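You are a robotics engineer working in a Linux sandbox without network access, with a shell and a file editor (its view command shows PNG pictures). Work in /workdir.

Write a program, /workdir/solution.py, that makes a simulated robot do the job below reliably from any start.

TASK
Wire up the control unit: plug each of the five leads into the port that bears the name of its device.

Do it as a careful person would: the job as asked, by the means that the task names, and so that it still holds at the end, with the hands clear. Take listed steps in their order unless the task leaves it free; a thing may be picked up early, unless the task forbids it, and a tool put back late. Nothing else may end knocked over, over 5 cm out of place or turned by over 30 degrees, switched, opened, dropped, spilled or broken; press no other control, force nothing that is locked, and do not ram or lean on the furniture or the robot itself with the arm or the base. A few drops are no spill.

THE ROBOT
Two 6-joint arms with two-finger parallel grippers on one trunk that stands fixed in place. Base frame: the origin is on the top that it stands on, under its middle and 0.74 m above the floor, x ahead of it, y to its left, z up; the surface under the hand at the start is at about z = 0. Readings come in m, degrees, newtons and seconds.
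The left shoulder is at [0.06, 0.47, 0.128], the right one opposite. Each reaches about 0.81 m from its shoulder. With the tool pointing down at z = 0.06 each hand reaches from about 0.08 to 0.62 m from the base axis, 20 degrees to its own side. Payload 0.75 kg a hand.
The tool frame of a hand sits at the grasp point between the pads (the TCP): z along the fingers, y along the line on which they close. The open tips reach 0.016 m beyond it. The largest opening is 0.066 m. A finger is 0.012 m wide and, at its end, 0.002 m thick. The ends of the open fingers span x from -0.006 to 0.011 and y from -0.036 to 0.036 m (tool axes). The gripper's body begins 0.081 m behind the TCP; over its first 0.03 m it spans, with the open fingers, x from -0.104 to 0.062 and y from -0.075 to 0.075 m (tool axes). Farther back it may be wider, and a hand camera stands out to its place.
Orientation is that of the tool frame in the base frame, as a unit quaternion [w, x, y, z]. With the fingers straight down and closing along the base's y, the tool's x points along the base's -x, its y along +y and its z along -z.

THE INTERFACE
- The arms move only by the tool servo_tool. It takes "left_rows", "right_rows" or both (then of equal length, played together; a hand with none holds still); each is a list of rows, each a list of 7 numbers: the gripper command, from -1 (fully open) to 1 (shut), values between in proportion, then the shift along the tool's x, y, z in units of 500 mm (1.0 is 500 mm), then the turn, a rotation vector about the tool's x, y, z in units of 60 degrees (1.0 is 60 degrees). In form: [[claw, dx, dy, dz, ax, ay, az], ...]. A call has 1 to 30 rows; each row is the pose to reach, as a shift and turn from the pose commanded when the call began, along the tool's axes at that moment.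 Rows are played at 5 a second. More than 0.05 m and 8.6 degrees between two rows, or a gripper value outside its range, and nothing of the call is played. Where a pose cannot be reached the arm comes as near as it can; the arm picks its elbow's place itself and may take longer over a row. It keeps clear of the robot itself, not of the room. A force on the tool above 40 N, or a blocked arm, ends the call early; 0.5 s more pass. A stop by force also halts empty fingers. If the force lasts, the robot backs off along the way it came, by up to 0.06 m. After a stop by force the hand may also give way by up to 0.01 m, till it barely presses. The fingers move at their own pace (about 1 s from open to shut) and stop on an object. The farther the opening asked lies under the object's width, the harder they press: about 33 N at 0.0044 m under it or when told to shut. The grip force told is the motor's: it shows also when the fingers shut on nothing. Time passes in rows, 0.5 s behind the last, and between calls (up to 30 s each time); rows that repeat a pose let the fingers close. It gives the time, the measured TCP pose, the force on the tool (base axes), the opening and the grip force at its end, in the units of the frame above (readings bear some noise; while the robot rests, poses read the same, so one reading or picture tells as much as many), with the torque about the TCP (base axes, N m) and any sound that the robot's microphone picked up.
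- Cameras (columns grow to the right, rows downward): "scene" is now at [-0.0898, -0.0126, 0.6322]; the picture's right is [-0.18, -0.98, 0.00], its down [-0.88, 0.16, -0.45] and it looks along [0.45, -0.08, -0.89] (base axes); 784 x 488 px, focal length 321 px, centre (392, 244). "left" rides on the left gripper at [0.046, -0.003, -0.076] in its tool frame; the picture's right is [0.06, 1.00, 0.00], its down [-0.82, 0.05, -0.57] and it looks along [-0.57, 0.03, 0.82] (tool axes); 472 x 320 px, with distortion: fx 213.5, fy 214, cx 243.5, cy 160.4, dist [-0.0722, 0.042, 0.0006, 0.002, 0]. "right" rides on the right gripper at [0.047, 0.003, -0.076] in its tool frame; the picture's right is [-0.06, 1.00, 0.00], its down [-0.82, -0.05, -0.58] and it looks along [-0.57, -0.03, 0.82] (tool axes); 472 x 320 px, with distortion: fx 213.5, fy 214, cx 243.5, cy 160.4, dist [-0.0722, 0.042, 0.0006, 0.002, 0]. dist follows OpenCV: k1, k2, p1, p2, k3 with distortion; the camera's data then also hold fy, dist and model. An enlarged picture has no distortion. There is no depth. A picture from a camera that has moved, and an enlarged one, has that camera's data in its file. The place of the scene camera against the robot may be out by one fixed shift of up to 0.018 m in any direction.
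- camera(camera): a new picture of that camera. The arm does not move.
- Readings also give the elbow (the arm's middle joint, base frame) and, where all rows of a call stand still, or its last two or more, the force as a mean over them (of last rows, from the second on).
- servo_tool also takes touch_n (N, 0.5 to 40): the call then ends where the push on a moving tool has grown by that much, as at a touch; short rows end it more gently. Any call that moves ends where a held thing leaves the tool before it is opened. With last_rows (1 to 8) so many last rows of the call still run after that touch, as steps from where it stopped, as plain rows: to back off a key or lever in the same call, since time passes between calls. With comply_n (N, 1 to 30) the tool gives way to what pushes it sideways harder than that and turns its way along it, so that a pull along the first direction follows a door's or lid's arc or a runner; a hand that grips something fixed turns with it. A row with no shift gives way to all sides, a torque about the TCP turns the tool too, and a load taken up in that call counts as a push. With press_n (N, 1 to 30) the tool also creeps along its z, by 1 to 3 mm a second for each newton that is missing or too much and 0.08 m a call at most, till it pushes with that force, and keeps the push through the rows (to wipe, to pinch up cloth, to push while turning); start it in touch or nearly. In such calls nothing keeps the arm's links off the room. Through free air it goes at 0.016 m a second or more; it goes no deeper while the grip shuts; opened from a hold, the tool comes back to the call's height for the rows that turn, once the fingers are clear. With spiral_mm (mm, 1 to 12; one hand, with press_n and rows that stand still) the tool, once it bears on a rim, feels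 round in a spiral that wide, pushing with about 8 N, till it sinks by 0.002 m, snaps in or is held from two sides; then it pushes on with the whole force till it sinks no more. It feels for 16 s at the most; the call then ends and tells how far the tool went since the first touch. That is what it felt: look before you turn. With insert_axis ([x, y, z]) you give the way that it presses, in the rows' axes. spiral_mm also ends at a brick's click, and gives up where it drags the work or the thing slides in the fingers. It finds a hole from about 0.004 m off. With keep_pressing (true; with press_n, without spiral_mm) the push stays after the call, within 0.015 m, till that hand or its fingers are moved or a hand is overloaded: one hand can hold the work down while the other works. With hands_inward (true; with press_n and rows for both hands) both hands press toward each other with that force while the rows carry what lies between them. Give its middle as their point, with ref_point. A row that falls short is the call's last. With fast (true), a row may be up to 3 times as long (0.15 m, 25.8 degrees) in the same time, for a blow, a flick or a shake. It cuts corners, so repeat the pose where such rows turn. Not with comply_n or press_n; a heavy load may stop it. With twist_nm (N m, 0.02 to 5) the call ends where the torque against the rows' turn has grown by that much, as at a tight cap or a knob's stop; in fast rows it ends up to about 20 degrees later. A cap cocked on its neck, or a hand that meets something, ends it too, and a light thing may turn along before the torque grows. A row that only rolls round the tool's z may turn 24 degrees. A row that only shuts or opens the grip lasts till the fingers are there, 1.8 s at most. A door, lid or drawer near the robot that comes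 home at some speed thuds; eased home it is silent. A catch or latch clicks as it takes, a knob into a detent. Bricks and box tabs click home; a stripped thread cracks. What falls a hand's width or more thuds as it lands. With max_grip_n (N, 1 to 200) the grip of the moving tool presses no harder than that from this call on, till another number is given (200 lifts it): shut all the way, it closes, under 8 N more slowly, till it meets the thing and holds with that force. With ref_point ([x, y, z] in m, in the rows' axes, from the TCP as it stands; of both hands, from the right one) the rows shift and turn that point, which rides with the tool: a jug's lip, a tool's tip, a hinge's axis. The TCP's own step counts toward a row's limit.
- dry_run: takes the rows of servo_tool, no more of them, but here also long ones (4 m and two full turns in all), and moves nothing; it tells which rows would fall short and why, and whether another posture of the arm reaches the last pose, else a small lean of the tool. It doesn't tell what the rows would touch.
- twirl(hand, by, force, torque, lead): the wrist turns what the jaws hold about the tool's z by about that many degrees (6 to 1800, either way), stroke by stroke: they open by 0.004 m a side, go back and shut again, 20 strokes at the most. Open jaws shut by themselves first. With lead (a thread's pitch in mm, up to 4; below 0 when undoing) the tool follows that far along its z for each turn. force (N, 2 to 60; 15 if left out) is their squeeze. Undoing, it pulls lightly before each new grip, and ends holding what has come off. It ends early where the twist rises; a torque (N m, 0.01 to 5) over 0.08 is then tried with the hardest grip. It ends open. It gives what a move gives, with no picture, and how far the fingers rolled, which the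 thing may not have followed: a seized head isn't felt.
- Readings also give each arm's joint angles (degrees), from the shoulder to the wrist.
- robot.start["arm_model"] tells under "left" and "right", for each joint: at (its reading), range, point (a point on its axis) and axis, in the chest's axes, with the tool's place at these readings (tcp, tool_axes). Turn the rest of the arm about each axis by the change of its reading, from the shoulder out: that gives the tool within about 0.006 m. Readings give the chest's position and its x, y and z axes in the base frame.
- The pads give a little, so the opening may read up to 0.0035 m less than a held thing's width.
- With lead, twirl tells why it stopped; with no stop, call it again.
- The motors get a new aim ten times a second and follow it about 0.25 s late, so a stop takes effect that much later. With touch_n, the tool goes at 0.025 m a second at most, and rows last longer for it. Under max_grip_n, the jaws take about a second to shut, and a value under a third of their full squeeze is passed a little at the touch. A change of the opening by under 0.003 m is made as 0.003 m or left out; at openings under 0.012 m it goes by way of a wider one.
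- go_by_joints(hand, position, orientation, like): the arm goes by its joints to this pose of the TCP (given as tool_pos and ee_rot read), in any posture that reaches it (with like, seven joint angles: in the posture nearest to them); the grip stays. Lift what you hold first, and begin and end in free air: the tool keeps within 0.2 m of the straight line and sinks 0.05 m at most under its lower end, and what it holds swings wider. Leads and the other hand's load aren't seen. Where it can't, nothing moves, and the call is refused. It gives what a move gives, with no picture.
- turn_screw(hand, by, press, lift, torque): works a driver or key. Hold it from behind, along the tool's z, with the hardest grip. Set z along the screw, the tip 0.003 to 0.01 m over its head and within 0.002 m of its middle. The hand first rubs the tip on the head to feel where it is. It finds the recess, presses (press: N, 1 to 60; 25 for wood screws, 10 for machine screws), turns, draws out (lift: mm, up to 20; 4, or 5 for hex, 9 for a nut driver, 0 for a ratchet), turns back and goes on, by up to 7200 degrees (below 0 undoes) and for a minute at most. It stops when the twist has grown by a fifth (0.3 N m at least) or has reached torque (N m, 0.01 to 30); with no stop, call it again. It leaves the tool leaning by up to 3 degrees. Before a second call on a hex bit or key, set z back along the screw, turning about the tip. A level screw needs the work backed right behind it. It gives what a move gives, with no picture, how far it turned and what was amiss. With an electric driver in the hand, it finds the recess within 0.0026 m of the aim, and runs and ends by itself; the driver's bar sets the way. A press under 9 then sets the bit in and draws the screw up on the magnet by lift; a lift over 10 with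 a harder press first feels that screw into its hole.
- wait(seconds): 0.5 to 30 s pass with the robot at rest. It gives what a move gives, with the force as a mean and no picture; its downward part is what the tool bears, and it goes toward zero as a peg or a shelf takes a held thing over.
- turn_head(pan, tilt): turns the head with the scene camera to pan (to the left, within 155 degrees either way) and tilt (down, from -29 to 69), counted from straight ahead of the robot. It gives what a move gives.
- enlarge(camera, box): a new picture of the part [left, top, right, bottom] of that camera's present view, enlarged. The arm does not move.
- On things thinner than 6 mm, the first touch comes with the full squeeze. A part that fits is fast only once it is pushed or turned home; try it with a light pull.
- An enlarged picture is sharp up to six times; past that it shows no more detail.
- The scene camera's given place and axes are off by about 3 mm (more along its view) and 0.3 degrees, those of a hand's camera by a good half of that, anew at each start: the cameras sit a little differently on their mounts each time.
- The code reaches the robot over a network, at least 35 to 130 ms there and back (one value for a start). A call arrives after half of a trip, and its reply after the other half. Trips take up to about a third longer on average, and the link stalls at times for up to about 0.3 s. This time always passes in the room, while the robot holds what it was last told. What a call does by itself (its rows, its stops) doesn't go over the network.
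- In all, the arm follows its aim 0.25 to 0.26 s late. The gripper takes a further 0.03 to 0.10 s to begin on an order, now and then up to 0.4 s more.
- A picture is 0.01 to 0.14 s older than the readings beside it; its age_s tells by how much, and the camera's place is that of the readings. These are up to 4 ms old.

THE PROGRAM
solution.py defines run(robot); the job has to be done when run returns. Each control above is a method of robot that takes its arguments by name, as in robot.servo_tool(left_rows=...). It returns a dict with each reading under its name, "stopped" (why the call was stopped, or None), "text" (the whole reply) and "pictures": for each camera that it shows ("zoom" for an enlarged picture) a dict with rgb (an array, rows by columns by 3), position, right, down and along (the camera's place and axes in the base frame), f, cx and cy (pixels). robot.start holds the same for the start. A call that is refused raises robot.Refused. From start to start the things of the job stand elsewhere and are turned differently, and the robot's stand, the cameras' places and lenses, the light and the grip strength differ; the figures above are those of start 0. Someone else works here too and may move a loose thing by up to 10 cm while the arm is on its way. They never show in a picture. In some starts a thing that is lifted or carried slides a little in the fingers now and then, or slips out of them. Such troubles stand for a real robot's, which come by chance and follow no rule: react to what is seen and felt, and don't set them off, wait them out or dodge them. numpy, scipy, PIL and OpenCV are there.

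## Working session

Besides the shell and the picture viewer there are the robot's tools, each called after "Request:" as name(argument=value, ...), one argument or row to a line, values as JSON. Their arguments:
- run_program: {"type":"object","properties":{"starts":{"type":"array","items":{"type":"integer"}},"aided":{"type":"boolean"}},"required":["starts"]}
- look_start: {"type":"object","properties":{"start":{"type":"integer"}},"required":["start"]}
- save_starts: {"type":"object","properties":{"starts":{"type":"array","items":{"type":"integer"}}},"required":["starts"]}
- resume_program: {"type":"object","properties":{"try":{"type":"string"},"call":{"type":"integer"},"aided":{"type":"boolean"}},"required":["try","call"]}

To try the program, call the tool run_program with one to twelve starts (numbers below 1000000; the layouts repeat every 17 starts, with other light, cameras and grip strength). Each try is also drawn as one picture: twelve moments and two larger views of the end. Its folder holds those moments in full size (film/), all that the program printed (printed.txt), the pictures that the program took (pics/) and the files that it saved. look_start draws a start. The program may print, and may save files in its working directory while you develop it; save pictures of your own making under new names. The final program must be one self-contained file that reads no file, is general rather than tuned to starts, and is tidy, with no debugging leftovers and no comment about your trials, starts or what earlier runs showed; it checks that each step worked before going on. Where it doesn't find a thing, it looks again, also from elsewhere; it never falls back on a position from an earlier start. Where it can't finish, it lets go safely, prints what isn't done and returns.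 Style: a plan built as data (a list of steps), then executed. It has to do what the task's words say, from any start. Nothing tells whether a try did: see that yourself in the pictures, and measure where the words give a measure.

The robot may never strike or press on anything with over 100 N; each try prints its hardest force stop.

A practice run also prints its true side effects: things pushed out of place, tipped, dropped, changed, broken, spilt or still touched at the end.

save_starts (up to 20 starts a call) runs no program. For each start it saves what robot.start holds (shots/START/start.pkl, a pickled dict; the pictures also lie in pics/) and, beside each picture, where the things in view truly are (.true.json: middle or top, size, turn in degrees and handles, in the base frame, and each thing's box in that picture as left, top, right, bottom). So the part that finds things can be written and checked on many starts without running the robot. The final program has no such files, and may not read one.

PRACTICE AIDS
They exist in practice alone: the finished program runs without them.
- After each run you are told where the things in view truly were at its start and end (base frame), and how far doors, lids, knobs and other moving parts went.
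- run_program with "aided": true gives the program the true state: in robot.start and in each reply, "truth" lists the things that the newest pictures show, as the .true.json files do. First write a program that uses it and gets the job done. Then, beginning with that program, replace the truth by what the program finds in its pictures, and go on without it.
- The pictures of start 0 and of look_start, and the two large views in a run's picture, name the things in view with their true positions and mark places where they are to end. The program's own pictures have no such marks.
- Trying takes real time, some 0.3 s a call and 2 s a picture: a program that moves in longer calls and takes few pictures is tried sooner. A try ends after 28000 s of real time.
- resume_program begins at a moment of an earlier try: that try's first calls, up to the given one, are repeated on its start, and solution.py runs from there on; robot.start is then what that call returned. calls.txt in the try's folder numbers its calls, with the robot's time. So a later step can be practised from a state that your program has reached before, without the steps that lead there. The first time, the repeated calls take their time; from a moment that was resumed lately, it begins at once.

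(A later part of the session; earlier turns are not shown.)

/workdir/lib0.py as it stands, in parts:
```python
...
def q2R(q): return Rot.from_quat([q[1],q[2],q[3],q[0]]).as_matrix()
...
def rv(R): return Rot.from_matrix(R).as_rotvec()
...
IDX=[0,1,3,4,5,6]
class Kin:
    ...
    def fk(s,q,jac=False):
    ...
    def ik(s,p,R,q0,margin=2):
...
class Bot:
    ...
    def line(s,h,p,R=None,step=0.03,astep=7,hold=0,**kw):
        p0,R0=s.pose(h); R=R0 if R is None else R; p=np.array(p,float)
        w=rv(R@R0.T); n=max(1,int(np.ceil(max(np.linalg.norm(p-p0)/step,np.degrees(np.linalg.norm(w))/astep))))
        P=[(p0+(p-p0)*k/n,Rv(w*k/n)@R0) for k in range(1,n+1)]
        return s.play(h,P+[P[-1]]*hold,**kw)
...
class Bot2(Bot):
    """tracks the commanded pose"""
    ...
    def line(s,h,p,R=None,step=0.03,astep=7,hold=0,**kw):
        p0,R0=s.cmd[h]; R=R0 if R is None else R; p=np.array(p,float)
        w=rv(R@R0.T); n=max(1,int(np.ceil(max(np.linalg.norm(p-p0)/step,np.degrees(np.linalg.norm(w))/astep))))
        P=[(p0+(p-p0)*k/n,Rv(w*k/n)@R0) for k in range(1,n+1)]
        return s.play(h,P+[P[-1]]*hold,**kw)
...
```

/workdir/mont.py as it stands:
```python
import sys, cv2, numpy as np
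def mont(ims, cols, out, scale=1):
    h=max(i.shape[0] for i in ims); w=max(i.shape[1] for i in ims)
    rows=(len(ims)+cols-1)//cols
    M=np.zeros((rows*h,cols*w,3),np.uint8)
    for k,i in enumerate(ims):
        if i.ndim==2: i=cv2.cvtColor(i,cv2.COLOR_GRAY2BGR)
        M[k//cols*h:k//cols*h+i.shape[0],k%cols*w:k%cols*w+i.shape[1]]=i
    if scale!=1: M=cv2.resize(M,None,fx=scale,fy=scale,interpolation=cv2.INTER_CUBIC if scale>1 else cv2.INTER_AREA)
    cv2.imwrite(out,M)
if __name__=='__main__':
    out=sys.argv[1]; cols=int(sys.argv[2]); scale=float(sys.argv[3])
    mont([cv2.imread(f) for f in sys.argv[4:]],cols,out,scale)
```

```bash
cd /workdir; cat runs/006_start0/printed.txt
```

```text
0 [0. 0. 0. 0. 0. 0.] meas [-0.15  0.99 -0.22  0.9   0.36 -0.03] err [ 0.15 -0.99  0.22 -0.9  -0.36  0.03] tau [ 0.63  0.85 -0.79 -0.11 -0.93 -0.02]
0.3 [ 0.3 -0.3  0.3  0.3  0.3  0.3] meas [0.14 0.55 0.44 0.6  0.14 0.25] err [ 0.16 -0.85 -0.14 -0.3   0.16  0.05] tau [ 0.31  0.96 -0.72 -0.1  -0.99  0.  ]
0.6 [ 0.6 -0.6  0.6  0.6  0.6  0.6] meas [0.44 0.44 0.57 0.63 0.31 0.6 ] err [ 0.16 -1.04  0.03 -0.03  0.29 -0.  ] tau [ 1.01  0.65 -1.19 -0.16 -1.29  0.02]
0.9 [ 0.9 -0.9  0.9  0.9  0.9  0.9] meas [0.71 0.27 0.66 1.06 0.87 0.7 ] err [ 0.19 -1.17  0.24 -0.16  0.03  0.2 ] tau [ 0.46  0.52 -0.71 -0.19 -0.81 -0.02]
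1.2 [ 1.2 -1.2  1.2  1.2  1.2  1.2] meas [ 1.   -0.26  1.37  1.15  0.97  1.47] err [ 0.2  -0.94 -0.17  0.05  0.23 -0.27] tau [ 0.76  0.76 -0.54 -0.04 -0.84  0.01]
1.5 [ 1.5 -1.5  1.5  1.5  1.5  1.5] meas [ 1.25 -0.54  1.47  1.58  1.27  1.37] err [ 0.25 -0.96  0.03 -0.08  0.23  0.13] tau [ 0.79  0.62 -1.05 -0.25 -1.14 -0.04]
2.0 [ 2. -2.  2.  2.  2.  2.] meas [ 1.81 -1.14  2.02  2.02  1.73  2.09] err [ 0.19 -0.86 -0.02 -0.02  0.27 -0.09] tau [ 1.    0.88 -0.83 -0.11 -1.17 -0.01]
3.0 [ 3. -3.  3.  3.  3.  3.] meas [ 2.93 -1.89  2.51  3.24  3.14  2.89] err [ 0.07 -1.11  0.49 -0.24 -0.14  0.11] tau [ 0.29  0.3  -1.23 -0.43 -0.98 -0.02]
2.7 [ 2.7 -2.7  2.7  2.7  2.7  2.7] meas [ 2.83 -2.03  2.87  3.06  2.6   2.85] err [-0.13 -0.67 -0.17 -0.36  0.1  -0.15] tau [ 0.85  0.67 -1.15 -0.11 -1.07  0.06]
2.4 [ 2.4 -2.4  2.4  2.4  2.4  2.4] meas [ 2.64 -1.99  2.8   2.96  2.69  2.66] err [-0.24 -0.41 -0.4  -0.56 -0.29 -0.26] tau [-0.1   0.66  0.69  0.37  0.04  0.06]
2.1 [ 2.1 -2.1  2.1  2.1  2.1  2.1] meas [ 2.34 -2.06  2.54  2.71  2.4   1.99] err [-0.24 -0.04 -0.44 -0.61 -0.3   0.11] tau [-0.54 -0.27  0.39  0.13  0.51  0.07]
1.8 [ 1.8 -1.8  1.8  1.8  1.8  1.8] meas [ 1.87 -2.07  2.04  2.7   2.13  1.68] err [-0.07  0.27 -0.24 -0.9  -0.33  0.12] tau [-0.16  0.12  0.78  0.31  0.57  0.03]
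1.5 [ 1.5 -1.5  1.5  1.5  1.5  1.5] meas [ 1.65 -2.    1.9   2.14  1.91  1.46] err [-0.15  0.5  -0.4  -0.64 -0.41  0.03] tau [-0.88 -0.33  0.91  0.22  0.92  0.04]
1.2 [ 1.2 -1.2  1.2  1.2  1.2  1.2] meas [ 1.3  -1.8   1.69  1.91  1.52  1.3 ] err [-0.1   0.6  -0.49 -0.71 -0.32 -0.1 ] tau [-0.8  -0.23  0.97  0.26  0.91  0.06]
0.9 [ 0.9 -0.9  0.9  0.9  0.9  0.9] meas [ 1.15 -1.5   1.68  0.98  1.08  1.39] err [-0.25  0.6  -0.78 -0.08 -0.18 -0.49] tau [-0.17 -0.15  0.77  0.27  0.64  0.01]
0.6 [ 0.6 -0.6  0.6  0.6  0.6  0.6] meas [ 0.76 -1.33  1.3   1.01  0.8   0.77] err [-0.16  0.73 -0.7  -0.41 -0.2  -0.17] tau [-0.41 -0.45  0.9   0.3   0.9   0.07]
0.3 [ 0.3 -0.3  0.3  0.3  0.3  0.3] meas [ 0.45 -0.9   0.72  1.04  0.58  0.35] err [-0.15  0.6  -0.42 -0.74 -0.28 -0.05] tau [-0.47 -0.25  0.94  0.29  0.82  0.05]
0.0 [-0. -0.  0.  0. -0. -0.] meas [ 0.14 -0.61  0.52  0.8   0.16  0.04] err [-0.14  0.61 -0.52 -0.8  -0.16 -0.04] tau [-0.83 -0.05  1.03  0.3   0.89  0.05]
-1.0 [-1.  1. -1. -1. -1. -1.] meas [-1.    0.4  -0.57 -0.06 -0.76 -1.08] err [-0.    0.6  -0.43 -0.94 -0.24  0.08] tau [-1.16 -0.15  0.84  0.09  0.86 -0.  ]
-3.0 [-3.  3. -3. -3. -3. -3.] meas [-3.08  2.36 -2.1  -2.64 -3.17 -2.51] err [ 0.08  0.64 -0.9  -0.36  0.17 -0.49] tau [-1.11  0.04  1.27  0.34  1.02  0.05]
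0.0 [-0. -0.  0. -0. -0.  0.] meas [ 0.03  0.87  0.29 -0.2  -0.48  0.23] err [-0.03 -0.87 -0.29  0.2   0.48 -0.23] tau [ 0.58  0.88 -0.78 -0.21 -1.06 -0.05]
0.0 [ 0. -0.  0. -0. -0.  0.] meas [ 0.06  0.85  0.35  0.01 -0.19  0.27] err [-0.06 -0.85 -0.35 -0.01  0.19 -0.27] tau [ 1.11  0.7  -0.91 -0.16 -1.13 -0.02]
0.0 [ 0. -0.  0. -0. -0.  0.] meas [ 0.06  0.85  0.35  0.01 -0.19  0.27] err [-0.06 -0.85 -0.35 -0.01  0.19 -0.27] tau [ 0.34  0.8  -0.86 -0.29 -1.02 -0.07]
wait [ 0. -0.  0. -0. -0.  0.] meas [ 0.06  0.85  0.35  0.01 -0.19  0.27] err [-0.06 -0.85 -0.35 -0.01  0.19 -0.27] tau [ 0.73  1.03 -0.51 -0.02 -0.97 -0.  ]
```

```bash
cd /workdir; cat > t5.py <<'E'
from dev import *
np.set_printoptions(precision=2)
d=pickle.load(open('shots/0/start.pkl','rb')); k=Kin(d,'left')
L=pickle.load(open('runs/006_start0/log.pkl','rb'))
for _,r in L[1:]:
    if 'cmd' not in r: continue
    q=np.radians(r['left_joint angles'])[IDX]; qc=k.ik(*r['cmd'],q,0); p,R=k.fk(q)
    print(np.degrees(q),np.degrees(qc-q),'pos-cmd',(np.array(r['left_tool_pos'])-r['cmd'][0])*1000,'fk-pos',(p-r['left_tool_pos'])*1000,np.degrees(rv(R@q2R(r['left_ee_rot']).T)))
E
python3 t5.py
```

```text
[ 63.1  25.4  89.7 -58.   59.1  97.8] [ 0.2  -0.94  0.14 -0.87 -0.36 -0.02] pos-cmd [-0.3  1.6 -9.5] fk-pos [0.26 0.57 0.09] [-0.01 -0.02  0.06]
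[ 63.4  25.   90.2 -58.2  58.8  98. ] [ 0.2  -0.84 -0.06 -0.37  0.24  0.08] pos-cmd [ 0.28  1.09 -9.05] fk-pos [ 0.24 -0.37  0.32] [-0.13  0.03 -0.02]
[ 63.7  24.9  90.4 -58.2  59.   98.4] [ 0.2  -1.04  0.04 -0.07  0.34 -0.02] pos-cmd [ 1.07 -0.14 -9.19] fk-pos [ 0.21  0.04 -0.05] [-0.07  0.03  0.03]
[ 64.   24.8  90.4 -57.8  59.7  98.4] [ 0.2  -1.24  0.34 -0.17 -0.06  0.28] pos-cmd [ 1.45  0.21 -9.32] fk-pos [ 0.21 -0.09  0.01] [ 0.08 -0.01  0.03]
[ 64.3  24.2  91.2 -57.7  59.7  99.3] [ 0.2  -0.94 -0.16  0.03  0.24 -0.32] pos-cmd [ 1.13  1.13 -9.15] fk-pos [-0.04 -0.15  0.02] [-0.07  0.    0.02]
[ 64.5  24.   91.3 -57.3  60.   99.1] [ 0.3  -1.04  0.04 -0.07  0.24  0.18] pos-cmd [ 1.6   0.63 -8.47] fk-pos [ 0.35  0.17 -0.59] [ 0.1   0.02 -0.01]
[ 65.1  23.3  91.8 -56.8  60.4  99.8] [ 0.2  -0.84  0.04 -0.07  0.34 -0.02] pos-cmd [ 1.2   0.24 -7.7 ] fk-pos [ 0.09 -0.42  0.4 ] [-0.09  0.02 -0.07]
[ 66.2  22.5  92.4 -55.6  61.8 100.6] [ 0.1  -1.04  0.44 -0.27 -0.06  0.18] pos-cmd [ 0.86 -1.05 -7.21] fk-pos [0.06 0.04 0.26] [-0.04  0.03 -0.07]
[ 66.1  22.4  92.7 -55.9  61.3 100.7] [-0.1  -0.64 -0.16 -0.27  0.14 -0.22] pos-cmd [-1.91 -0.32 -7.52] fk-pos [ 0.4  -0.07  0.52] [-0.09 -0.1  -0.  ]
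[ 65.9  22.4  92.7 -56.   61.3 100.4] [-0.2  -0.34 -0.46 -0.47 -0.16 -0.22] pos-cmd [-3.47  1.37 -6.91] fk-pos [ 0.35 -0.05  0.45] [-0.04 -0.06 -0.13]
[ 65.6  22.4  92.3 -56.2  61.1  99.8] [-0.2  -0.04 -0.36 -0.57 -0.26  0.08] pos-cmd [-3.65  1.55 -4.1 ] fk-pos [ 0.5  -0.28  0.54] [-0.11 -0.07  0.01]
[ 65.2  22.4  91.8 -56.2  60.9  99.4] [-0.1   0.26 -0.16 -0.87 -0.36  0.18] pos-cmd [-2.72  1.9  -0.99] fk-pos [ 0.02 -0.43  0.46] [ 0.01 -0.05 -0.07]
[ 65.   22.5  91.7 -56.8  60.6  99.4] [-0.2   0.46 -0.35 -0.57 -0.36 -0.12] pos-cmd [-3.    2.33  0.73] fk-pos [-0.16 -0.73  0.04] [-0.13 -0.07 -0.03]
[ 64.6  22.7  91.5 -57.   60.3  99. ] [-0.1   0.56 -0.46 -0.67 -0.36 -0.02] pos-cmd [-2.97  2.63  0.95] fk-pos [ 0.11 -0.03 -0.11] [ 0.11 -0.02 -0.05]
[ 64.4  23.   91.3 -57.7  59.9  99. ] [-0.2   0.56 -0.55 -0.27 -0.26 -0.32] pos-cmd [-3.35  2.21  0.68] fk-pos [ 0.4  -0.29  0.5 ] [-0.06  0.08  0.07]
[ 64.1  23.2  91.1 -57.8  59.6  98.5] [-0.2   0.66 -0.66 -0.47 -0.26 -0.12] pos-cmd [-3.23  2.56  1.51] fk-pos [-0.29 -0.22 -0.49] [ 0.08  0.06 -0.  ]
[ 63.8  23.6  90.5 -57.9  59.4  98.1] [-0.2   0.56 -0.36 -0.67 -0.36 -0.02] pos-cmd [-3.22  1.89  1.25] fk-pos [-0.12 -0.35  0.2 ] [ 0.08 -0.07 -0.05]
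[ 63.4  23.9  90.2 -58.   59.   97.8] [-0.1   0.56 -0.36 -0.87 -0.26 -0.02] pos-cmd [-3.5  1.9  0.6] fk-pos [ 0.48 -0.06  0.37] [-0.06 -0.    0.13]
[ 62.3  24.9  89.2 -58.9  58.   96.7] [-0.    0.56 -0.36 -0.97 -0.26  0.08] pos-cmd [-2.62  2.67  0.79] fk-pos [ 0.12 -0.23  0.  ] [-0.03  0.    0.02]
[ 60.2  26.8  87.7 -61.4  55.6  95.2] [ 0.1   0.66 -0.86 -0.47  0.14 -0.42] pos-cmd [-1.94  3.31 -0.32] fk-pos [0.02 0.08 0.18] [-0.03  0.06  0.05]
[ 63.3  25.4  90.1 -59.2  58.3  98. ] [-0.   -0.94 -0.26  0.33  0.44 -0.22] pos-cmd [-0.4 -0.7 -9.2] fk-pos [ 0.47  0.09 -0.07] [ 0.11 -0.09 -0.02]
[ 63.3  25.4  90.1 -58.8  58.5  98. ] [-0.   -0.94 -0.26 -0.07  0.24 -0.22] pos-cmd [-1.1  0.4 -9.7] fk-pos [ 0.43 -0.2  -0.41] [-0.02  0.06  0.01]
[ 63.3  25.4  90.1 -58.8  58.5  98. ] [-0.   -0.94 -0.26 -0.07  0.24 -0.22] pos-cmd [-1.1  0.4 -9.7] fk-pos [ 0.43 -0.2  -0.41] [-0.02  0.06  0.01]
```

```bash
cd /workdir; cat > exp.py <<'E'
def box_of(c,P):
    d=np.array(P)-c['position']; u=c['cx']+c['f']*(d@c['right'])/(d@c['along']); v=c['cy']+c['f']*(d@c['down'])/(d@c['along'])
    return [int(max(u.min(),0)),int(max(v.min(),0)),int(min(u.max()+1,784)),int(min(v.max()+1,488))]
def run(robot):
    b=Bot2(robot)
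    T={t['name']:t for t in robot.start['truth']}
    b.line('right',[0.26,-0.42,0.25]); b.line('left',[0.26,0.42,0.25])
    r=robot.camera(camera='scene'); c=r['pictures']['scene']; T={t['name']:t for t in r['truth']}
    s=np.array(T['spare stop button']['centre']); p=np.array(T['spare pedal']['centre'])
    a=np.arctan2(-(p-s)[0],(p-s)[1])+np.radians(6.2); ev=np.array([np.cos(a),np.sin(a),0]); eu=np.array([-np.sin(a),np.cos(a),0])
    o=(s+p)/2-0.018*eu-0.015*ev; o[2]=0
    def z(u0,u1,v0,v1,h0,h1):
        robot.enlarge(camera='scene',box=box_of(c,[o+u*eu+v*ev+[0,0,h] for u in(u0,u1) for v in(v0,v1) for h in(h0,h1)]))
    z(-0.17,0.17,-0.06,0.09,0.05,0.05)
    z(-0.24,0.24,-0.26,-0.03,0,0.02)
    z(0.16,0.46,-0.1,0.09,0,0.05)
    z(-0.46,-0.16,-0.1,0.09,0,0.05)
    pickle.dump(dict(truth=T,o=o,a=a),open('truth.pkl','wb'))
E
cat lib0.py exp.py > solution.py
```

```text
(no output)
```

Request:
run_program(
  starts=[17,18,19,20,21,22,23,24,25,26,27,28],
  aided=true,
)

```text
start 17: the program ran to its end; ended at 6 s after 7 calls; force stops 0; side effects: none; picture: runs/007_start17/film.png
truly, at the start (base frame, m): grey lead middle [0.231, -0.268, 0.003]; grey plug middle [0.302, -0.026, 0.009], turned 107.0 degrees; yellow lead middle [0.255, -0.252, 0.004]; yellow plug middle [0.302, -0.094, 0.01], turned 107.0 degrees; white lead middle [0.317, -0.214, 0.004]; white plug middle [0.382, -0.156, 0.01], turned 98.0 degrees; blue lead middle [0.201, 0.181, 0.004]; blue plug middle [0.256, 0.104, 0.01], turned 108.0 degrees; orange lead middle [0.143, 0.211, 0.003]; orange plug middle [0.273, 0.045, 0.009], turned 101.0 degrees; spare stop button middle [0.524, -0.293, 0.05], slid to 0.0 (shut 0.0, open 0.008); spare pedal middle [0.381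, 0.392, 0.036], turned to -0.0 degrees (shut 0.0, open 11.0)
truly, at the end (base frame, m): grey lead middle [0.231, -0.268, 0.003]; grey plug middle [0.302, -0.026, 0.009], turned 107.0 degrees; yellow lead middle [0.255, -0.252, 0.004]; yellow plug middle [0.302, -0.094, 0.01], turned 107.0 degrees; white lead middle [0.317, -0.214, 0.004]; white plug middle [0.382, -0.156, 0.01], turned 98.0 degrees; blue lead middle [0.201, 0.181, 0.004]; blue plug middle [0.256, 0.104, 0.01], turned 108.0 degrees; orange lead middle [0.143, 0.211, 0.003]; orange plug middle [0.273, 0.045, 0.009], turned 101.0 degrees; spare pedal middle [0.381, 0.392, 0.036], turned to -0.0 degrees (shut 0.0, open 11.0); spare stop button middle [0.524, -0.293, 0.05], slid to 0.0 (shut 0.0, open 0.008)
truly, parts that move: spare stop button slides from 0 (shut) to 8 (open) mm: 0 at the start, 0 to 0 on the way, 0 at the end; spare pedal turns from 0 (shut) to 11 (open) degrees: -0 at the start, -0 to -0 on the way, -0 at the end

start 18: the program ran to its end; ended at 6 s after 7 calls; force stops 0; side effects: none; picture: runs/007_start18/film.png
truly, at the start (base frame, m): grey lead middle [0.223, -0.261, 0.003]; grey plug middle [0.298, -0.019, 0.009], turned 92.0 degrees; yellow lead middle [0.249, -0.242, 0.004]; yellow plug middle [0.299, -0.085, 0.009], turned 95.0 degrees; white lead middle [0.289, -0.21, 0.004]; white plug middle [0.306, -0.122, 0.01], turned 100.0 degrees; blue lead middle [0.231, 0.193, 0.004]; blue plug middle [0.306, 0.124, 0.01], turned 93.0 degrees; orange lead middle [0.186, 0.221, 0.004]; orange plug middle [0.339, 0.041, 0.009], turned 95.0 degrees; spare stop button middle [0.516, -0.306, 0.05], slid to 0.0 (shut 0.0, open 0.008);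 spare pedal middle [0.413, 0.387, 0.036], turned to -0.0 degrees (shut 0.0, open 11.0)
truly, at the end (base frame, m): grey lead middle [0.223, -0.261, 0.003]; grey plug middle [0.298, -0.019, 0.009], turned 92.0 degrees; yellow lead middle [0.249, -0.242, 0.004]; yellow plug middle [0.299, -0.085, 0.009], turned 95.0 degrees; white lead middle [0.289, -0.21, 0.004]; white plug middle [0.306, -0.122, 0.01], turned 100.0 degrees; blue lead middle [0.231, 0.193, 0.004]; blue plug middle [0.306, 0.124, 0.01], turned 93.0 degrees; orange lead middle [0.186, 0.221, 0.004]; orange plug middle [0.339, 0.041, 0.009], turned 95.0 degrees; spare pedal middle [0.413, 0.387, 0.036], turned to -0.0 degrees (shut 0.0, open 11.0); spare stop button middle [0.516, -0.306, 0.05], slid to 0.0 (shut 0.0, open 0.008)
truly, parts that move: spare stop button slides from 0 (shut) to 8 (open) mm: 0 at the start, 0 to 0 on the way, 0 at the end; spare pedal turns from 0 (shut) to 11 (open) degrees: -0 at the start, -0 to -0 on the way, -0 at the end

start 19: the program ran to its end; ended at 5 s after 7 calls; force stops 0; side effects: none; picture: runs/007_start19/film.png
truly, at the start (base frame, m): grey lead middle [0.18, -0.181, 0.003]; grey plug middle [0.323, 0.037, 0.009], turned 88.0 degrees; yellow lead middle [0.204, -0.172, 0.004]; yellow plug middle [0.29, -0.035, 0.009], turned 86.0 degrees; white lead middle [0.274, -0.147, 0.004]; white plug middle [0.347, -0.087, 0.01], turned 84.0 degrees; blue lead middle [0.302, 0.267, 0.004]; blue plug middle [0.349, 0.184, 0.01], turned 76.0 degrees; orange lead middle [0.258, 0.301, 0.003]; orange plug middle [0.353, 0.119, 0.009], turned 78.0 degrees; spare stop button middle [0.45, -0.299, 0.05], slid to 0.0 (shut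 0.0, open 0.008); spare pedal middle [0.53, 0.396, 0.036], turned to -0.0 degrees (shut 0.0, open 11.0)
truly, at the end (base frame, m): grey lead middle [0.18, -0.181, 0.003]; grey plug middle [0.323, 0.037, 0.009], turned 88.0 degrees; yellow lead middle [0.204, -0.172, 0.004]; yellow plug middle [0.29, -0.035, 0.009], turned 86.0 degrees; white lead middle [0.274, -0.147, 0.004]; white plug middle [0.347, -0.087, 0.01], turned 84.0 degrees; blue lead middle [0.302, 0.267, 0.004]; blue plug middle [0.349, 0.184, 0.01], turned 76.0 degrees; orange lead middle [0.258, 0.301, 0.003]; orange plug middle [0.353, 0.119, 0.009], turned 78.0 degrees; spare stop button middle [0.45, -0.299, 0.05], slid to 0.0 (shut 0.0, open 0.008); spare pedal middle [0.53, 0.396, 0.036], turned to -0.0 degrees (shut 0.0, open 11.0)
truly, parts that move: spare stop button slides from 0 (shut) to 8 (open) mm: 0 at the start, 0 to 0 on the way, 0 at the end; spare pedal turns from 0 (shut) to 11 (open) degrees: -0 at the start, -0 to -0 on the way, -0 at the end

start 20: the program ran to its end; ended at 5 s after 7 calls; force stops 0; side effects: none; picture: runs/007_start20/film.png
truly, at the start (base frame, m): grey lead middle [0.221, -0.165, 0.003]; grey plug middle [0.371, 0.089, 0.009], turned 92.0 degrees; yellow lead middle [0.246, -0.153, 0.004]; yellow plug middle [0.341, -0.019, 0.009], turned 81.0 degrees; white lead middle [0.301, -0.127, 0.004]; white plug middle [0.37, -0.063, 0.01], turned 89.0 degrees; blue lead middle [0.304, 0.265, 0.004]; blue plug middle [0.359, 0.168, 0.01], turned 86.0 degrees; orange lead middle [0.263, 0.316, 0.004]; orange plug middle [0.379, 0.127, 0.009], turned 89.0 degrees; spare stop button middle [0.487, -0.267, 0.05], slid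 to 0.0 (shut 0.0, open 0.008); spare pedal middle [0.521, 0.432, 0.036], turned to -0.0 degrees (shut 0.0, open 11.0)
truly, at the end (base frame, m): grey lead middle [0.221, -0.165, 0.003]; grey plug middle [0.371, 0.089, 0.009], turned 92.0 degrees; yellow lead middle [0.246, -0.153, 0.004]; yellow plug middle [0.341, -0.019, 0.009], turned 81.0 degrees; white lead middle [0.301, -0.127, 0.004]; white plug middle [0.37, -0.063, 0.01], turned 89.0 degrees; blue lead middle [0.304, 0.265, 0.004]; blue plug middle [0.359, 0.168, 0.01], turned 86.0 degrees; orange lead middle [0.263, 0.316, 0.004]; orange plug middle [0.379, 0.127, 0.009], turned 89.0 degrees; spare pedal middle [0.521, 0.432, 0.036], turned to -0.0 degrees (shut 0.0, open 11.0); spare stop button middle [0.487, -0.267, 0.05], slid to 0.0 (shut 0.0, open 0.008)
truly, parts that move: spare stop button slides from 0 (shut) to 8 (open) mm: 0 at the start, 0 to 0 on the way, 0 at the end; spare pedal turns from 0 (shut) to 11 (open) degrees: -0 at the start, -0 to -0 on the way, -0 at the end

start 21: the program ran to its end; ended at 6 s after 7 calls; force stops 0; side effects: none; picture: runs/007_start21/film.png
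truly, at the start (base frame, m): grey lead middle [0.237, -0.224, 0.003]; grey plug middle [0.349, 0.014, 0.009], turned 88.0 degrees; yellow lead middle [0.267, -0.209, 0.004]; yellow plug middle [0.348, -0.059, 0.009], turned 92.0 degrees; white lead middle [0.306, -0.192, 0.004]; white plug middle [0.335, -0.112, 0.01], turned 93.0 degrees; blue lead middle [0.306, 0.233, 0.004]; blue plug middle [0.372, 0.174, 0.01], turned 91.0 degrees; orange lead middle [0.267, 0.255, 0.004]; orange plug middle [0.394, 0.07, 0.009], turned 98.0 degrees; spare stop button middle [0.518, -0.31, 0.05], slid to 0.0 (shut 0.0, open 0.008); spare pedal middle [0.513, 0.39, 0.036], turned to -0.0 degrees (shut 0.0, open 11.0)
truly, at the end (base frame, m): grey lead middle [0.237, -0.224, 0.003]; grey plug middle [0.349, 0.014, 0.009], turned 88.0 degrees; yellow lead middle [0.267, -0.209, 0.004]; yellow plug middle [0.348, -0.059, 0.009], turned 92.0 degrees; white lead middle [0.306, -0.192, 0.004]; white plug middle [0.335, -0.112, 0.01], turned 93.0 degrees; blue lead middle [0.306, 0.233, 0.004]; blue plug middle [0.372, 0.174, 0.01], turned 91.0 degrees; orange lead middle [0.267, 0.255, 0.004]; orange plug middle [0.394, 0.07, 0.009], turned 98.0 degrees; spare pedal middle [0.513, 0.39, 0.036], turned to -0.0 degrees (shut 0.0, open 11.0); spare stop button middle [0.518, -0.31, 0.05], slid to 0.0 (shut 0.0, open 0.008)
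truly, parts that move: spare stop button slides from 0 (shut) to 8 (open) mm: 0 at the start, 0 to 0 on the way, 0 at the end; spare pedal turns from 0 (shut) to 11 (open) degrees: -0 at the start, -0 to -0 on the way, -0 at the end

start 22: the program ran to its end; ended at 6 s after 7 calls; force stops 0; side effects: none; picture: runs/007_start22/film.png
truly, at the start (base frame, m): grey lead middle [0.248, -0.264, 0.003]; grey plug middle [0.345, -0.042, 0.009], turned 90.0 degrees; yellow lead middle [0.281, -0.247, 0.004]; yellow plug middle [0.352, -0.094, 0.009], turned 96.0 degrees; white lead middle [0.324, -0.223, 0.004]; white plug middle [0.356, -0.145, 0.01], turned 93.0 degrees; blue lead middle [0.288, 0.204, 0.004]; blue plug middle [0.328, 0.129, 0.01], turned 89.0 degrees; orange lead middle [0.258, 0.23, 0.003]; orange plug middle [0.396, 0.089, 0.009], turned 97.0 degrees; spare stop button middle [0.538, -0.334, 0.05], slid to 0.0 (shut 0.0, open 0.008); spare pedal middle [0.502, 0.365, 0.036], turned to -0.0 degrees (shut 0.0, open 11.0)
truly, at the end (base frame, m): grey lead middle [0.248, -0.264, 0.003]; grey plug middle [0.345, -0.042, 0.009], turned 90.0 degrees; yellow lead middle [0.281, -0.247, 0.004]; yellow plug middle [0.352, -0.094, 0.009], turned 96.0 degrees; white lead middle [0.324, -0.223, 0.004]; white plug middle [0.356, -0.145, 0.01], turned 93.0 degrees; blue lead middle [0.288, 0.204, 0.004]; blue plug middle [0.328, 0.129, 0.01], turned 89.0 degrees; orange lead middle [0.258, 0.23, 0.003]; orange plug middle [0.396, 0.089, 0.009], turned 97.0 degrees; spare pedal middle [0.502, 0.365, 0.036], turned to -0.0 degrees (shut 0.0, open 11.0); spare stop button middle [0.538, -0.334, 0.05], slid to 0.0 (shut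 0.0, open 0.008)
truly, parts that move: spare stop button slides from 0 (shut) to 8 (open) mm: 0 at the start, 0 to 0 on the way, 0 at the end; spare pedal turns from 0 (shut) to 11 (open) degrees: -0 at the start, -0 to -0 on the way, -0 at the end

start 23: the program ran to its end; ended at 6 s after 7 calls; force stops 0; side effects: none; picture: runs/007_start23/film.png
truly, at the start (base frame, m): grey lead middle [0.246, -0.163, 0.003]; grey plug middle [0.383, 0.095, 0.009], turned 92.0 degrees; yellow lead middle [0.287, -0.144, 0.004]; yellow plug middle [0.395, 0.025, 0.01], turned 88.0 degrees; white lead middle [0.32, -0.115, 0.004]; white plug middle [0.371, -0.024, 0.01], turned 93.0 degrees; blue lead middle [0.321, 0.275, 0.004]; blue plug middle [0.372, 0.177, 0.01], turned 83.0 degrees; orange lead middle [0.268, 0.318, 0.003]; orange plug middle [0.363, 0.137, 0.009], turned 92.0 degrees; spare stop button middle [0.516, -0.262, 0.05], slid to 0.0 (shut 0.0, open 0.008); spare pedal middle [0.537, 0.438, 0.036], turned to -0.0 degrees (shut 0.0, open 11.0)
truly, at the end (base frame, m): grey lead middle [0.246, -0.163, 0.003]; grey plug middle [0.383, 0.095, 0.009], turned 92.0 degrees; yellow lead middle [0.287, -0.144, 0.004]; yellow plug middle [0.395, 0.025, 0.01], turned 88.0 degrees; white lead middle [0.32, -0.115, 0.004]; white plug middle [0.371, -0.024, 0.01], turned 93.0 degrees; blue lead middle [0.321, 0.275, 0.004]; blue plug middle [0.372, 0.177, 0.01], turned 83.0 degrees; orange lead middle [0.268, 0.318, 0.003]; orange plug middle [0.363, 0.137, 0.009], turned 92.0 degrees; spare pedal middle [0.537, 0.438, 0.036], turned to -0.0 degrees (shut 0.0, open 11.0); spare stop button middle [0.516, -0.262, 0.05], slid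 to 0.0 (shut 0.0, open 0.008)
truly, parts that move: spare stop button slides from 0 (shut) to 8 (open) mm: 0 at the start, 0 to 0 on the way, 0 at the end; spare pedal turns from 0 (shut) to 11 (open) degrees: -0 at the start, -0 to -0 on the way, -0 at the end

start 24: the program ran to its end; ended at 6 s after 7 calls; force stops 0; side effects: none; picture: runs/007_start24/film.png
truly, at the start (base frame, m): grey lead middle [0.229, -0.265, 0.003]; grey plug middle [0.302, 0.014, 0.009], turned 109.0 degrees; yellow lead middle [0.246, -0.245, 0.004]; yellow plug middle [0.285, -0.079, 0.01], turned 96.0 degrees; white lead middle [0.294, -0.212, 0.004]; white plug middle [0.327, -0.123, 0.01], turned 107.0 degrees; blue lead middle [0.21, 0.187, 0.004]; blue plug middle [0.29, 0.132, 0.01], turned 103.0 degrees; orange lead middle [0.136, 0.216, 0.003]; orange plug middle [0.263, 0.089, 0.009], turned 103.0 degrees; spare stop button middle [0.516, -0.298, 0.05], slid to 0.0 (shut 0.0, open 0.008); spare pedal middle [0.378, 0.388, 0.036], turned to -0.0 degrees (shut 0.0, open 11.0)
truly, at the end (base frame, m): grey lead middle [0.229, -0.265, 0.003]; grey plug middle [0.302, 0.014, 0.009], turned 109.0 degrees; yellow lead middle [0.246, -0.245, 0.004]; yellow plug middle [0.285, -0.079, 0.01], turned 96.0 degrees; white lead middle [0.294, -0.212, 0.004]; white plug middle [0.327, -0.123, 0.01], turned 107.0 degrees; blue lead middle [0.21, 0.187, 0.004]; blue plug middle [0.29, 0.132, 0.01], turned 103.0 degrees; orange lead middle [0.136, 0.216, 0.003]; orange plug middle [0.263, 0.089, 0.009], turned 103.0 degrees; spare pedal middle [0.378, 0.388, 0.036], turned to -0.0 degrees (shut 0.0, open 11.0); spare stop button middle [0.516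, -0.298, 0.05], slid to 0.0 (shut 0.0, open 0.008)
truly, parts that move: spare stop button slides from 0 (shut) to 8 (open) mm: 0 at the start, 0 to 0 on the way, 0 at the end; spare pedal turns from 0 (shut) to 11 (open) degrees: -0 at the start, -0 to -0 on the way, -0 at the end

start 25: the program ran to its end; ended at 5 s after 7 calls; force stops 0; side effects: none; picture: runs/007_start25/film.png
truly, at the start (base frame, m): grey lead middle [0.27, -0.277, 0.003]; grey plug middle [0.332, 0.008, 0.009], turned 111.0 degrees; yellow lead middle [0.307, -0.245, 0.004]; yellow plug middle [0.364, -0.059, 0.01], turned 97.0 degrees; white lead middle [0.347, -0.211, 0.004]; white plug middle [0.403, -0.131, 0.01], turned 102.0 degrees; blue lead middle [0.235, 0.187, 0.004]; blue plug middle [0.313, 0.148, 0.01], turned 104.0 degrees; orange lead middle [0.161, 0.202, 0.003]; orange plug middle [0.289, 0.074, 0.009], turned 100.0 degrees; spare stop button middle [0.56, -0.303, 0.05], slid to 0.0 (shut 0.0, open 0.008); spare pedal middle [0.403, 0.379, 0.036], turned to -0.0 degrees (shut 0.0, open 11.0)
truly, at the end (base frame, m): grey lead middle [0.27, -0.277, 0.003]; grey plug middle [0.332, 0.008, 0.009], turned 111.0 degrees; yellow lead middle [0.307, -0.245, 0.004]; yellow plug middle [0.364, -0.059, 0.01], turned 97.0 degrees; white lead middle [0.347, -0.211, 0.004]; white plug middle [0.403, -0.131, 0.01], turned 102.0 degrees; blue lead middle [0.235, 0.187, 0.004]; blue plug middle [0.313, 0.148, 0.01], turned 104.0 degrees; orange lead middle [0.161, 0.202, 0.003]; orange plug middle [0.289, 0.074, 0.009], turned 100.0 degrees; spare pedal middle [0.403, 0.379, 0.036], turned to -0.0 degrees (shut 0.0, open 11.0); spare stop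 button middle [0.56, -0.303, 0.05], slid to 0.0 (shut 0.0, open 0.008)
truly, parts that move: spare stop button slides from 0 (shut) to 8 (open) mm: 0 at the start, 0 to 0 on the way, 0 at the end; spare pedal turns from 0 (shut) to 11 (open) degrees: -0 at the start, -0 to -0 on the way, -0 at the end

start 26: the program ran to its end; ended at 6 s after 7 calls; force stops 0; side effects: none; picture: runs/007_start26/film.png
truly, at the start (base frame, m): grey lead middle [0.23, -0.283, 0.003]; grey plug middle [0.308, -0.048, 0.009], turned 98.0 degrees; yellow lead middle [0.278, -0.264, 0.004]; yellow plug middle [0.363, -0.11, 0.01], turned 103.0 degrees; white lead middle [0.32, -0.247, 0.004]; white plug middle [0.371, -0.178, 0.01], turned 101.0 degrees; blue lead middle [0.266, 0.172, 0.004]; blue plug middle [0.329, 0.095, 0.01], turned 93.0 degrees; orange lead middle [0.223, 0.198, 0.004]; orange plug middle [0.357, 0.01, 0.009], turned 98.0 degrees; spare stop button middle [0.527, -0.341, 0.05], slid to 0.0 (shut 0.0, open 0.008); spare pedal middle [0.461, 0.356, 0.036], turned to -0.0 degrees (shut 0.0, open 11.0)
truly, at the end (base frame, m): grey lead middle [0.23, -0.283, 0.003]; grey plug middle [0.308, -0.048, 0.009], turned 98.0 degrees; yellow lead middle [0.278, -0.264, 0.004]; yellow plug middle [0.363, -0.11, 0.01], turned 103.0 degrees; white lead middle [0.32, -0.247, 0.004]; white plug middle [0.371, -0.178, 0.01], turned 101.0 degrees; blue lead middle [0.266, 0.172, 0.004]; blue plug middle [0.329, 0.095, 0.01], turned 93.0 degrees; orange lead middle [0.223, 0.198, 0.004]; orange plug middle [0.357, 0.01, 0.009], turned 98.0 degrees; spare pedal middle [0.461, 0.356, 0.036], turned to -0.0 degrees (shut 0.0, open 11.0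); spare stop button middle [0.527, -0.341, 0.05], slid to 0.0 (shut 0.0, open 0.008)
truly, parts that move: spare stop button slides from 0 (shut) to 8 (open) mm: 0 at the start, 0 to 0 on the way, 0 at the end; spare pedal turns from 0 (shut) to 11 (open) degrees: -0 at the start, -0 to -0 on the way, -0 at the end

start 27: the program ran to its end; ended at 6 s after 7 calls; force stops 0; side effects: none; picture: runs/007_start27/film.png
truly, at the start (base frame, m): grey lead middle [0.274, -0.294, 0.003]; grey plug middle [0.354, -0.017, 0.009], turned 98.0 degrees; yellow lead middle [0.318, -0.276, 0.004]; yellow plug middle [0.407, -0.112, 0.01], turned 97.0 degrees; white lead middle [0.342, -0.247, 0.004]; white plug middle [0.37, -0.161, 0.01], turned 98.0 degrees; blue lead middle [0.296, 0.139, 0.004]; blue plug middle [0.38, 0.066, 0.01], turned 100.0 degrees; orange lead middle [0.236, 0.188, 0.004]; orange plug middle [0.384, 0.026, 0.009], turned 92.0 degrees; spare stop button middle [0.563, -0.348, 0.05], slid to 0.0 (shut 0.0, open 0.008); spare pedal middle [0.471, 0.346, 0.036], turned to -0.0 degrees (shut 0.0, open 11.0)
truly, at the end (base frame, m): grey lead middle [0.274, -0.294, 0.003]; grey plug middle [0.354, -0.017, 0.009], turned 98.0 degrees; yellow lead middle [0.318, -0.276, 0.004]; yellow plug middle [0.407, -0.112, 0.01], turned 97.0 degrees; white lead middle [0.342, -0.247, 0.004]; white plug middle [0.37, -0.161, 0.01], turned 98.0 degrees; blue lead middle [0.296, 0.139, 0.004]; blue plug middle [0.38, 0.066, 0.01], turned 100.0 degrees; orange lead middle [0.236, 0.188, 0.004]; orange plug middle [0.384, 0.026, 0.009], turned 92.0 degrees; spare pedal middle [0.471, 0.346, 0.036], turned to -0.0 degrees (shut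 0.0, open 11.0); spare stop button middle [0.563, -0.348, 0.05], slid to 0.0 (shut 0.0, open 0.008)
truly, parts that move: spare stop button slides from 0 (shut) to 8 (open) mm: 0 at the start, 0 to 0 on the way, 0 at the end; spare pedal turns from 0 (shut) to 11 (open) degrees: -0 at the start, -0 to -0 on the way, -0 at the end

start 28: the program ran to its end; ended at 5 s after 7 calls; force stops 0; side effects: none; picture: runs/007_start28/film.png
truly, at the start (base frame, m): grey lead middle [0.239, -0.271, 0.003]; grey plug middle [0.29, 0.005, 0.009], turned 109.0 degrees; yellow lead middle [0.273, -0.235, 0.004]; yellow plug middle [0.312, -0.046, 0.01], turned 94.0 degrees; white lead middle [0.324, -0.193, 0.004]; white plug middle [0.378, -0.1, 0.01], turned 101.0 degrees; blue lead middle [0.238, 0.179, 0.004]; blue plug middle [0.327, 0.119, 0.01], turned 98.0 degrees; orange lead middle [0.166, 0.207, 0.003]; orange plug middle [0.299, 0.054, 0.009], turned 103.0 degrees; spare stop button middle [0.536, -0.304, 0.05], slid to 0.0 (shut 0.0, open 0.008); spare pedal middle [0.402, 0.383, 0.036], turned to -0.0 degrees (shut 0.0, open 11.0)
truly, at the end (base frame, m): grey lead middle [0.239, -0.271, 0.003]; grey plug middle [0.29, 0.005, 0.009], turned 109.0 degrees; yellow lead middle [0.273, -0.235, 0.004]; yellow plug middle [0.312, -0.046, 0.01], turned 94.0 degrees; white lead middle [0.324, -0.193, 0.004]; white plug middle [0.378, -0.1, 0.01], turned 101.0 degrees; blue lead middle [0.238, 0.179, 0.004]; blue plug middle [0.327, 0.119, 0.01], turned 98.0 degrees; orange lead middle [0.166, 0.207, 0.003]; orange plug middle [0.299, 0.054, 0.009], turned 103.0 degrees; spare pedal middle [0.402, 0.383, 0.036], turned to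 -0.0 degrees (shut 0.0, open 11.0); spare stop button middle [0.536, -0.304, 0.05], slid to 0.0 (shut 0.0, open 0.008)
truly, parts that move: spare stop button slides from 0 (shut) to 8 (open) mm: 0 at the start, 0 to 0 on the way, 0 at the end; spare pedal turns from 0 (shut) to 11 (open) degrees: -0 at the start, -0 to -0 on the way, -0 at the end
```

```bash
cd /workdir; ls runs
```

```text
002_start0
003_start0
004_start0
005_start0
006_start0
007_start17
007_start18
007_start19
007_start20
007_start21
007_start22
007_start23
007_start24
007_start25
007_start26
007_start27
007_start28
```

```bash
cd /workdir; ls runs/007_start20/pics; python3 - <<'E'
from dev import *
from mont import mont
ims=[]
for s in (18,20,22,25):
    fs=sorted(glob.glob(f'runs/007_start{s}/pics/*zoom.png'))
    ims+=[cv2.imread(f) for f in fs[1:]]
mont(ims,3,'view/a.png',0.75)
E
```

```text
000_left.json
000_left.png
000_right.json
000_right.png
000_scene.json
000_scene.png
003_scene.json
003_scene.png
004_zoom.json
004_zoom.png
005_zoom.json
005_zoom.png
006_zoom.json
006_zoom.png
007_zoom.json
007_zoom.png
```

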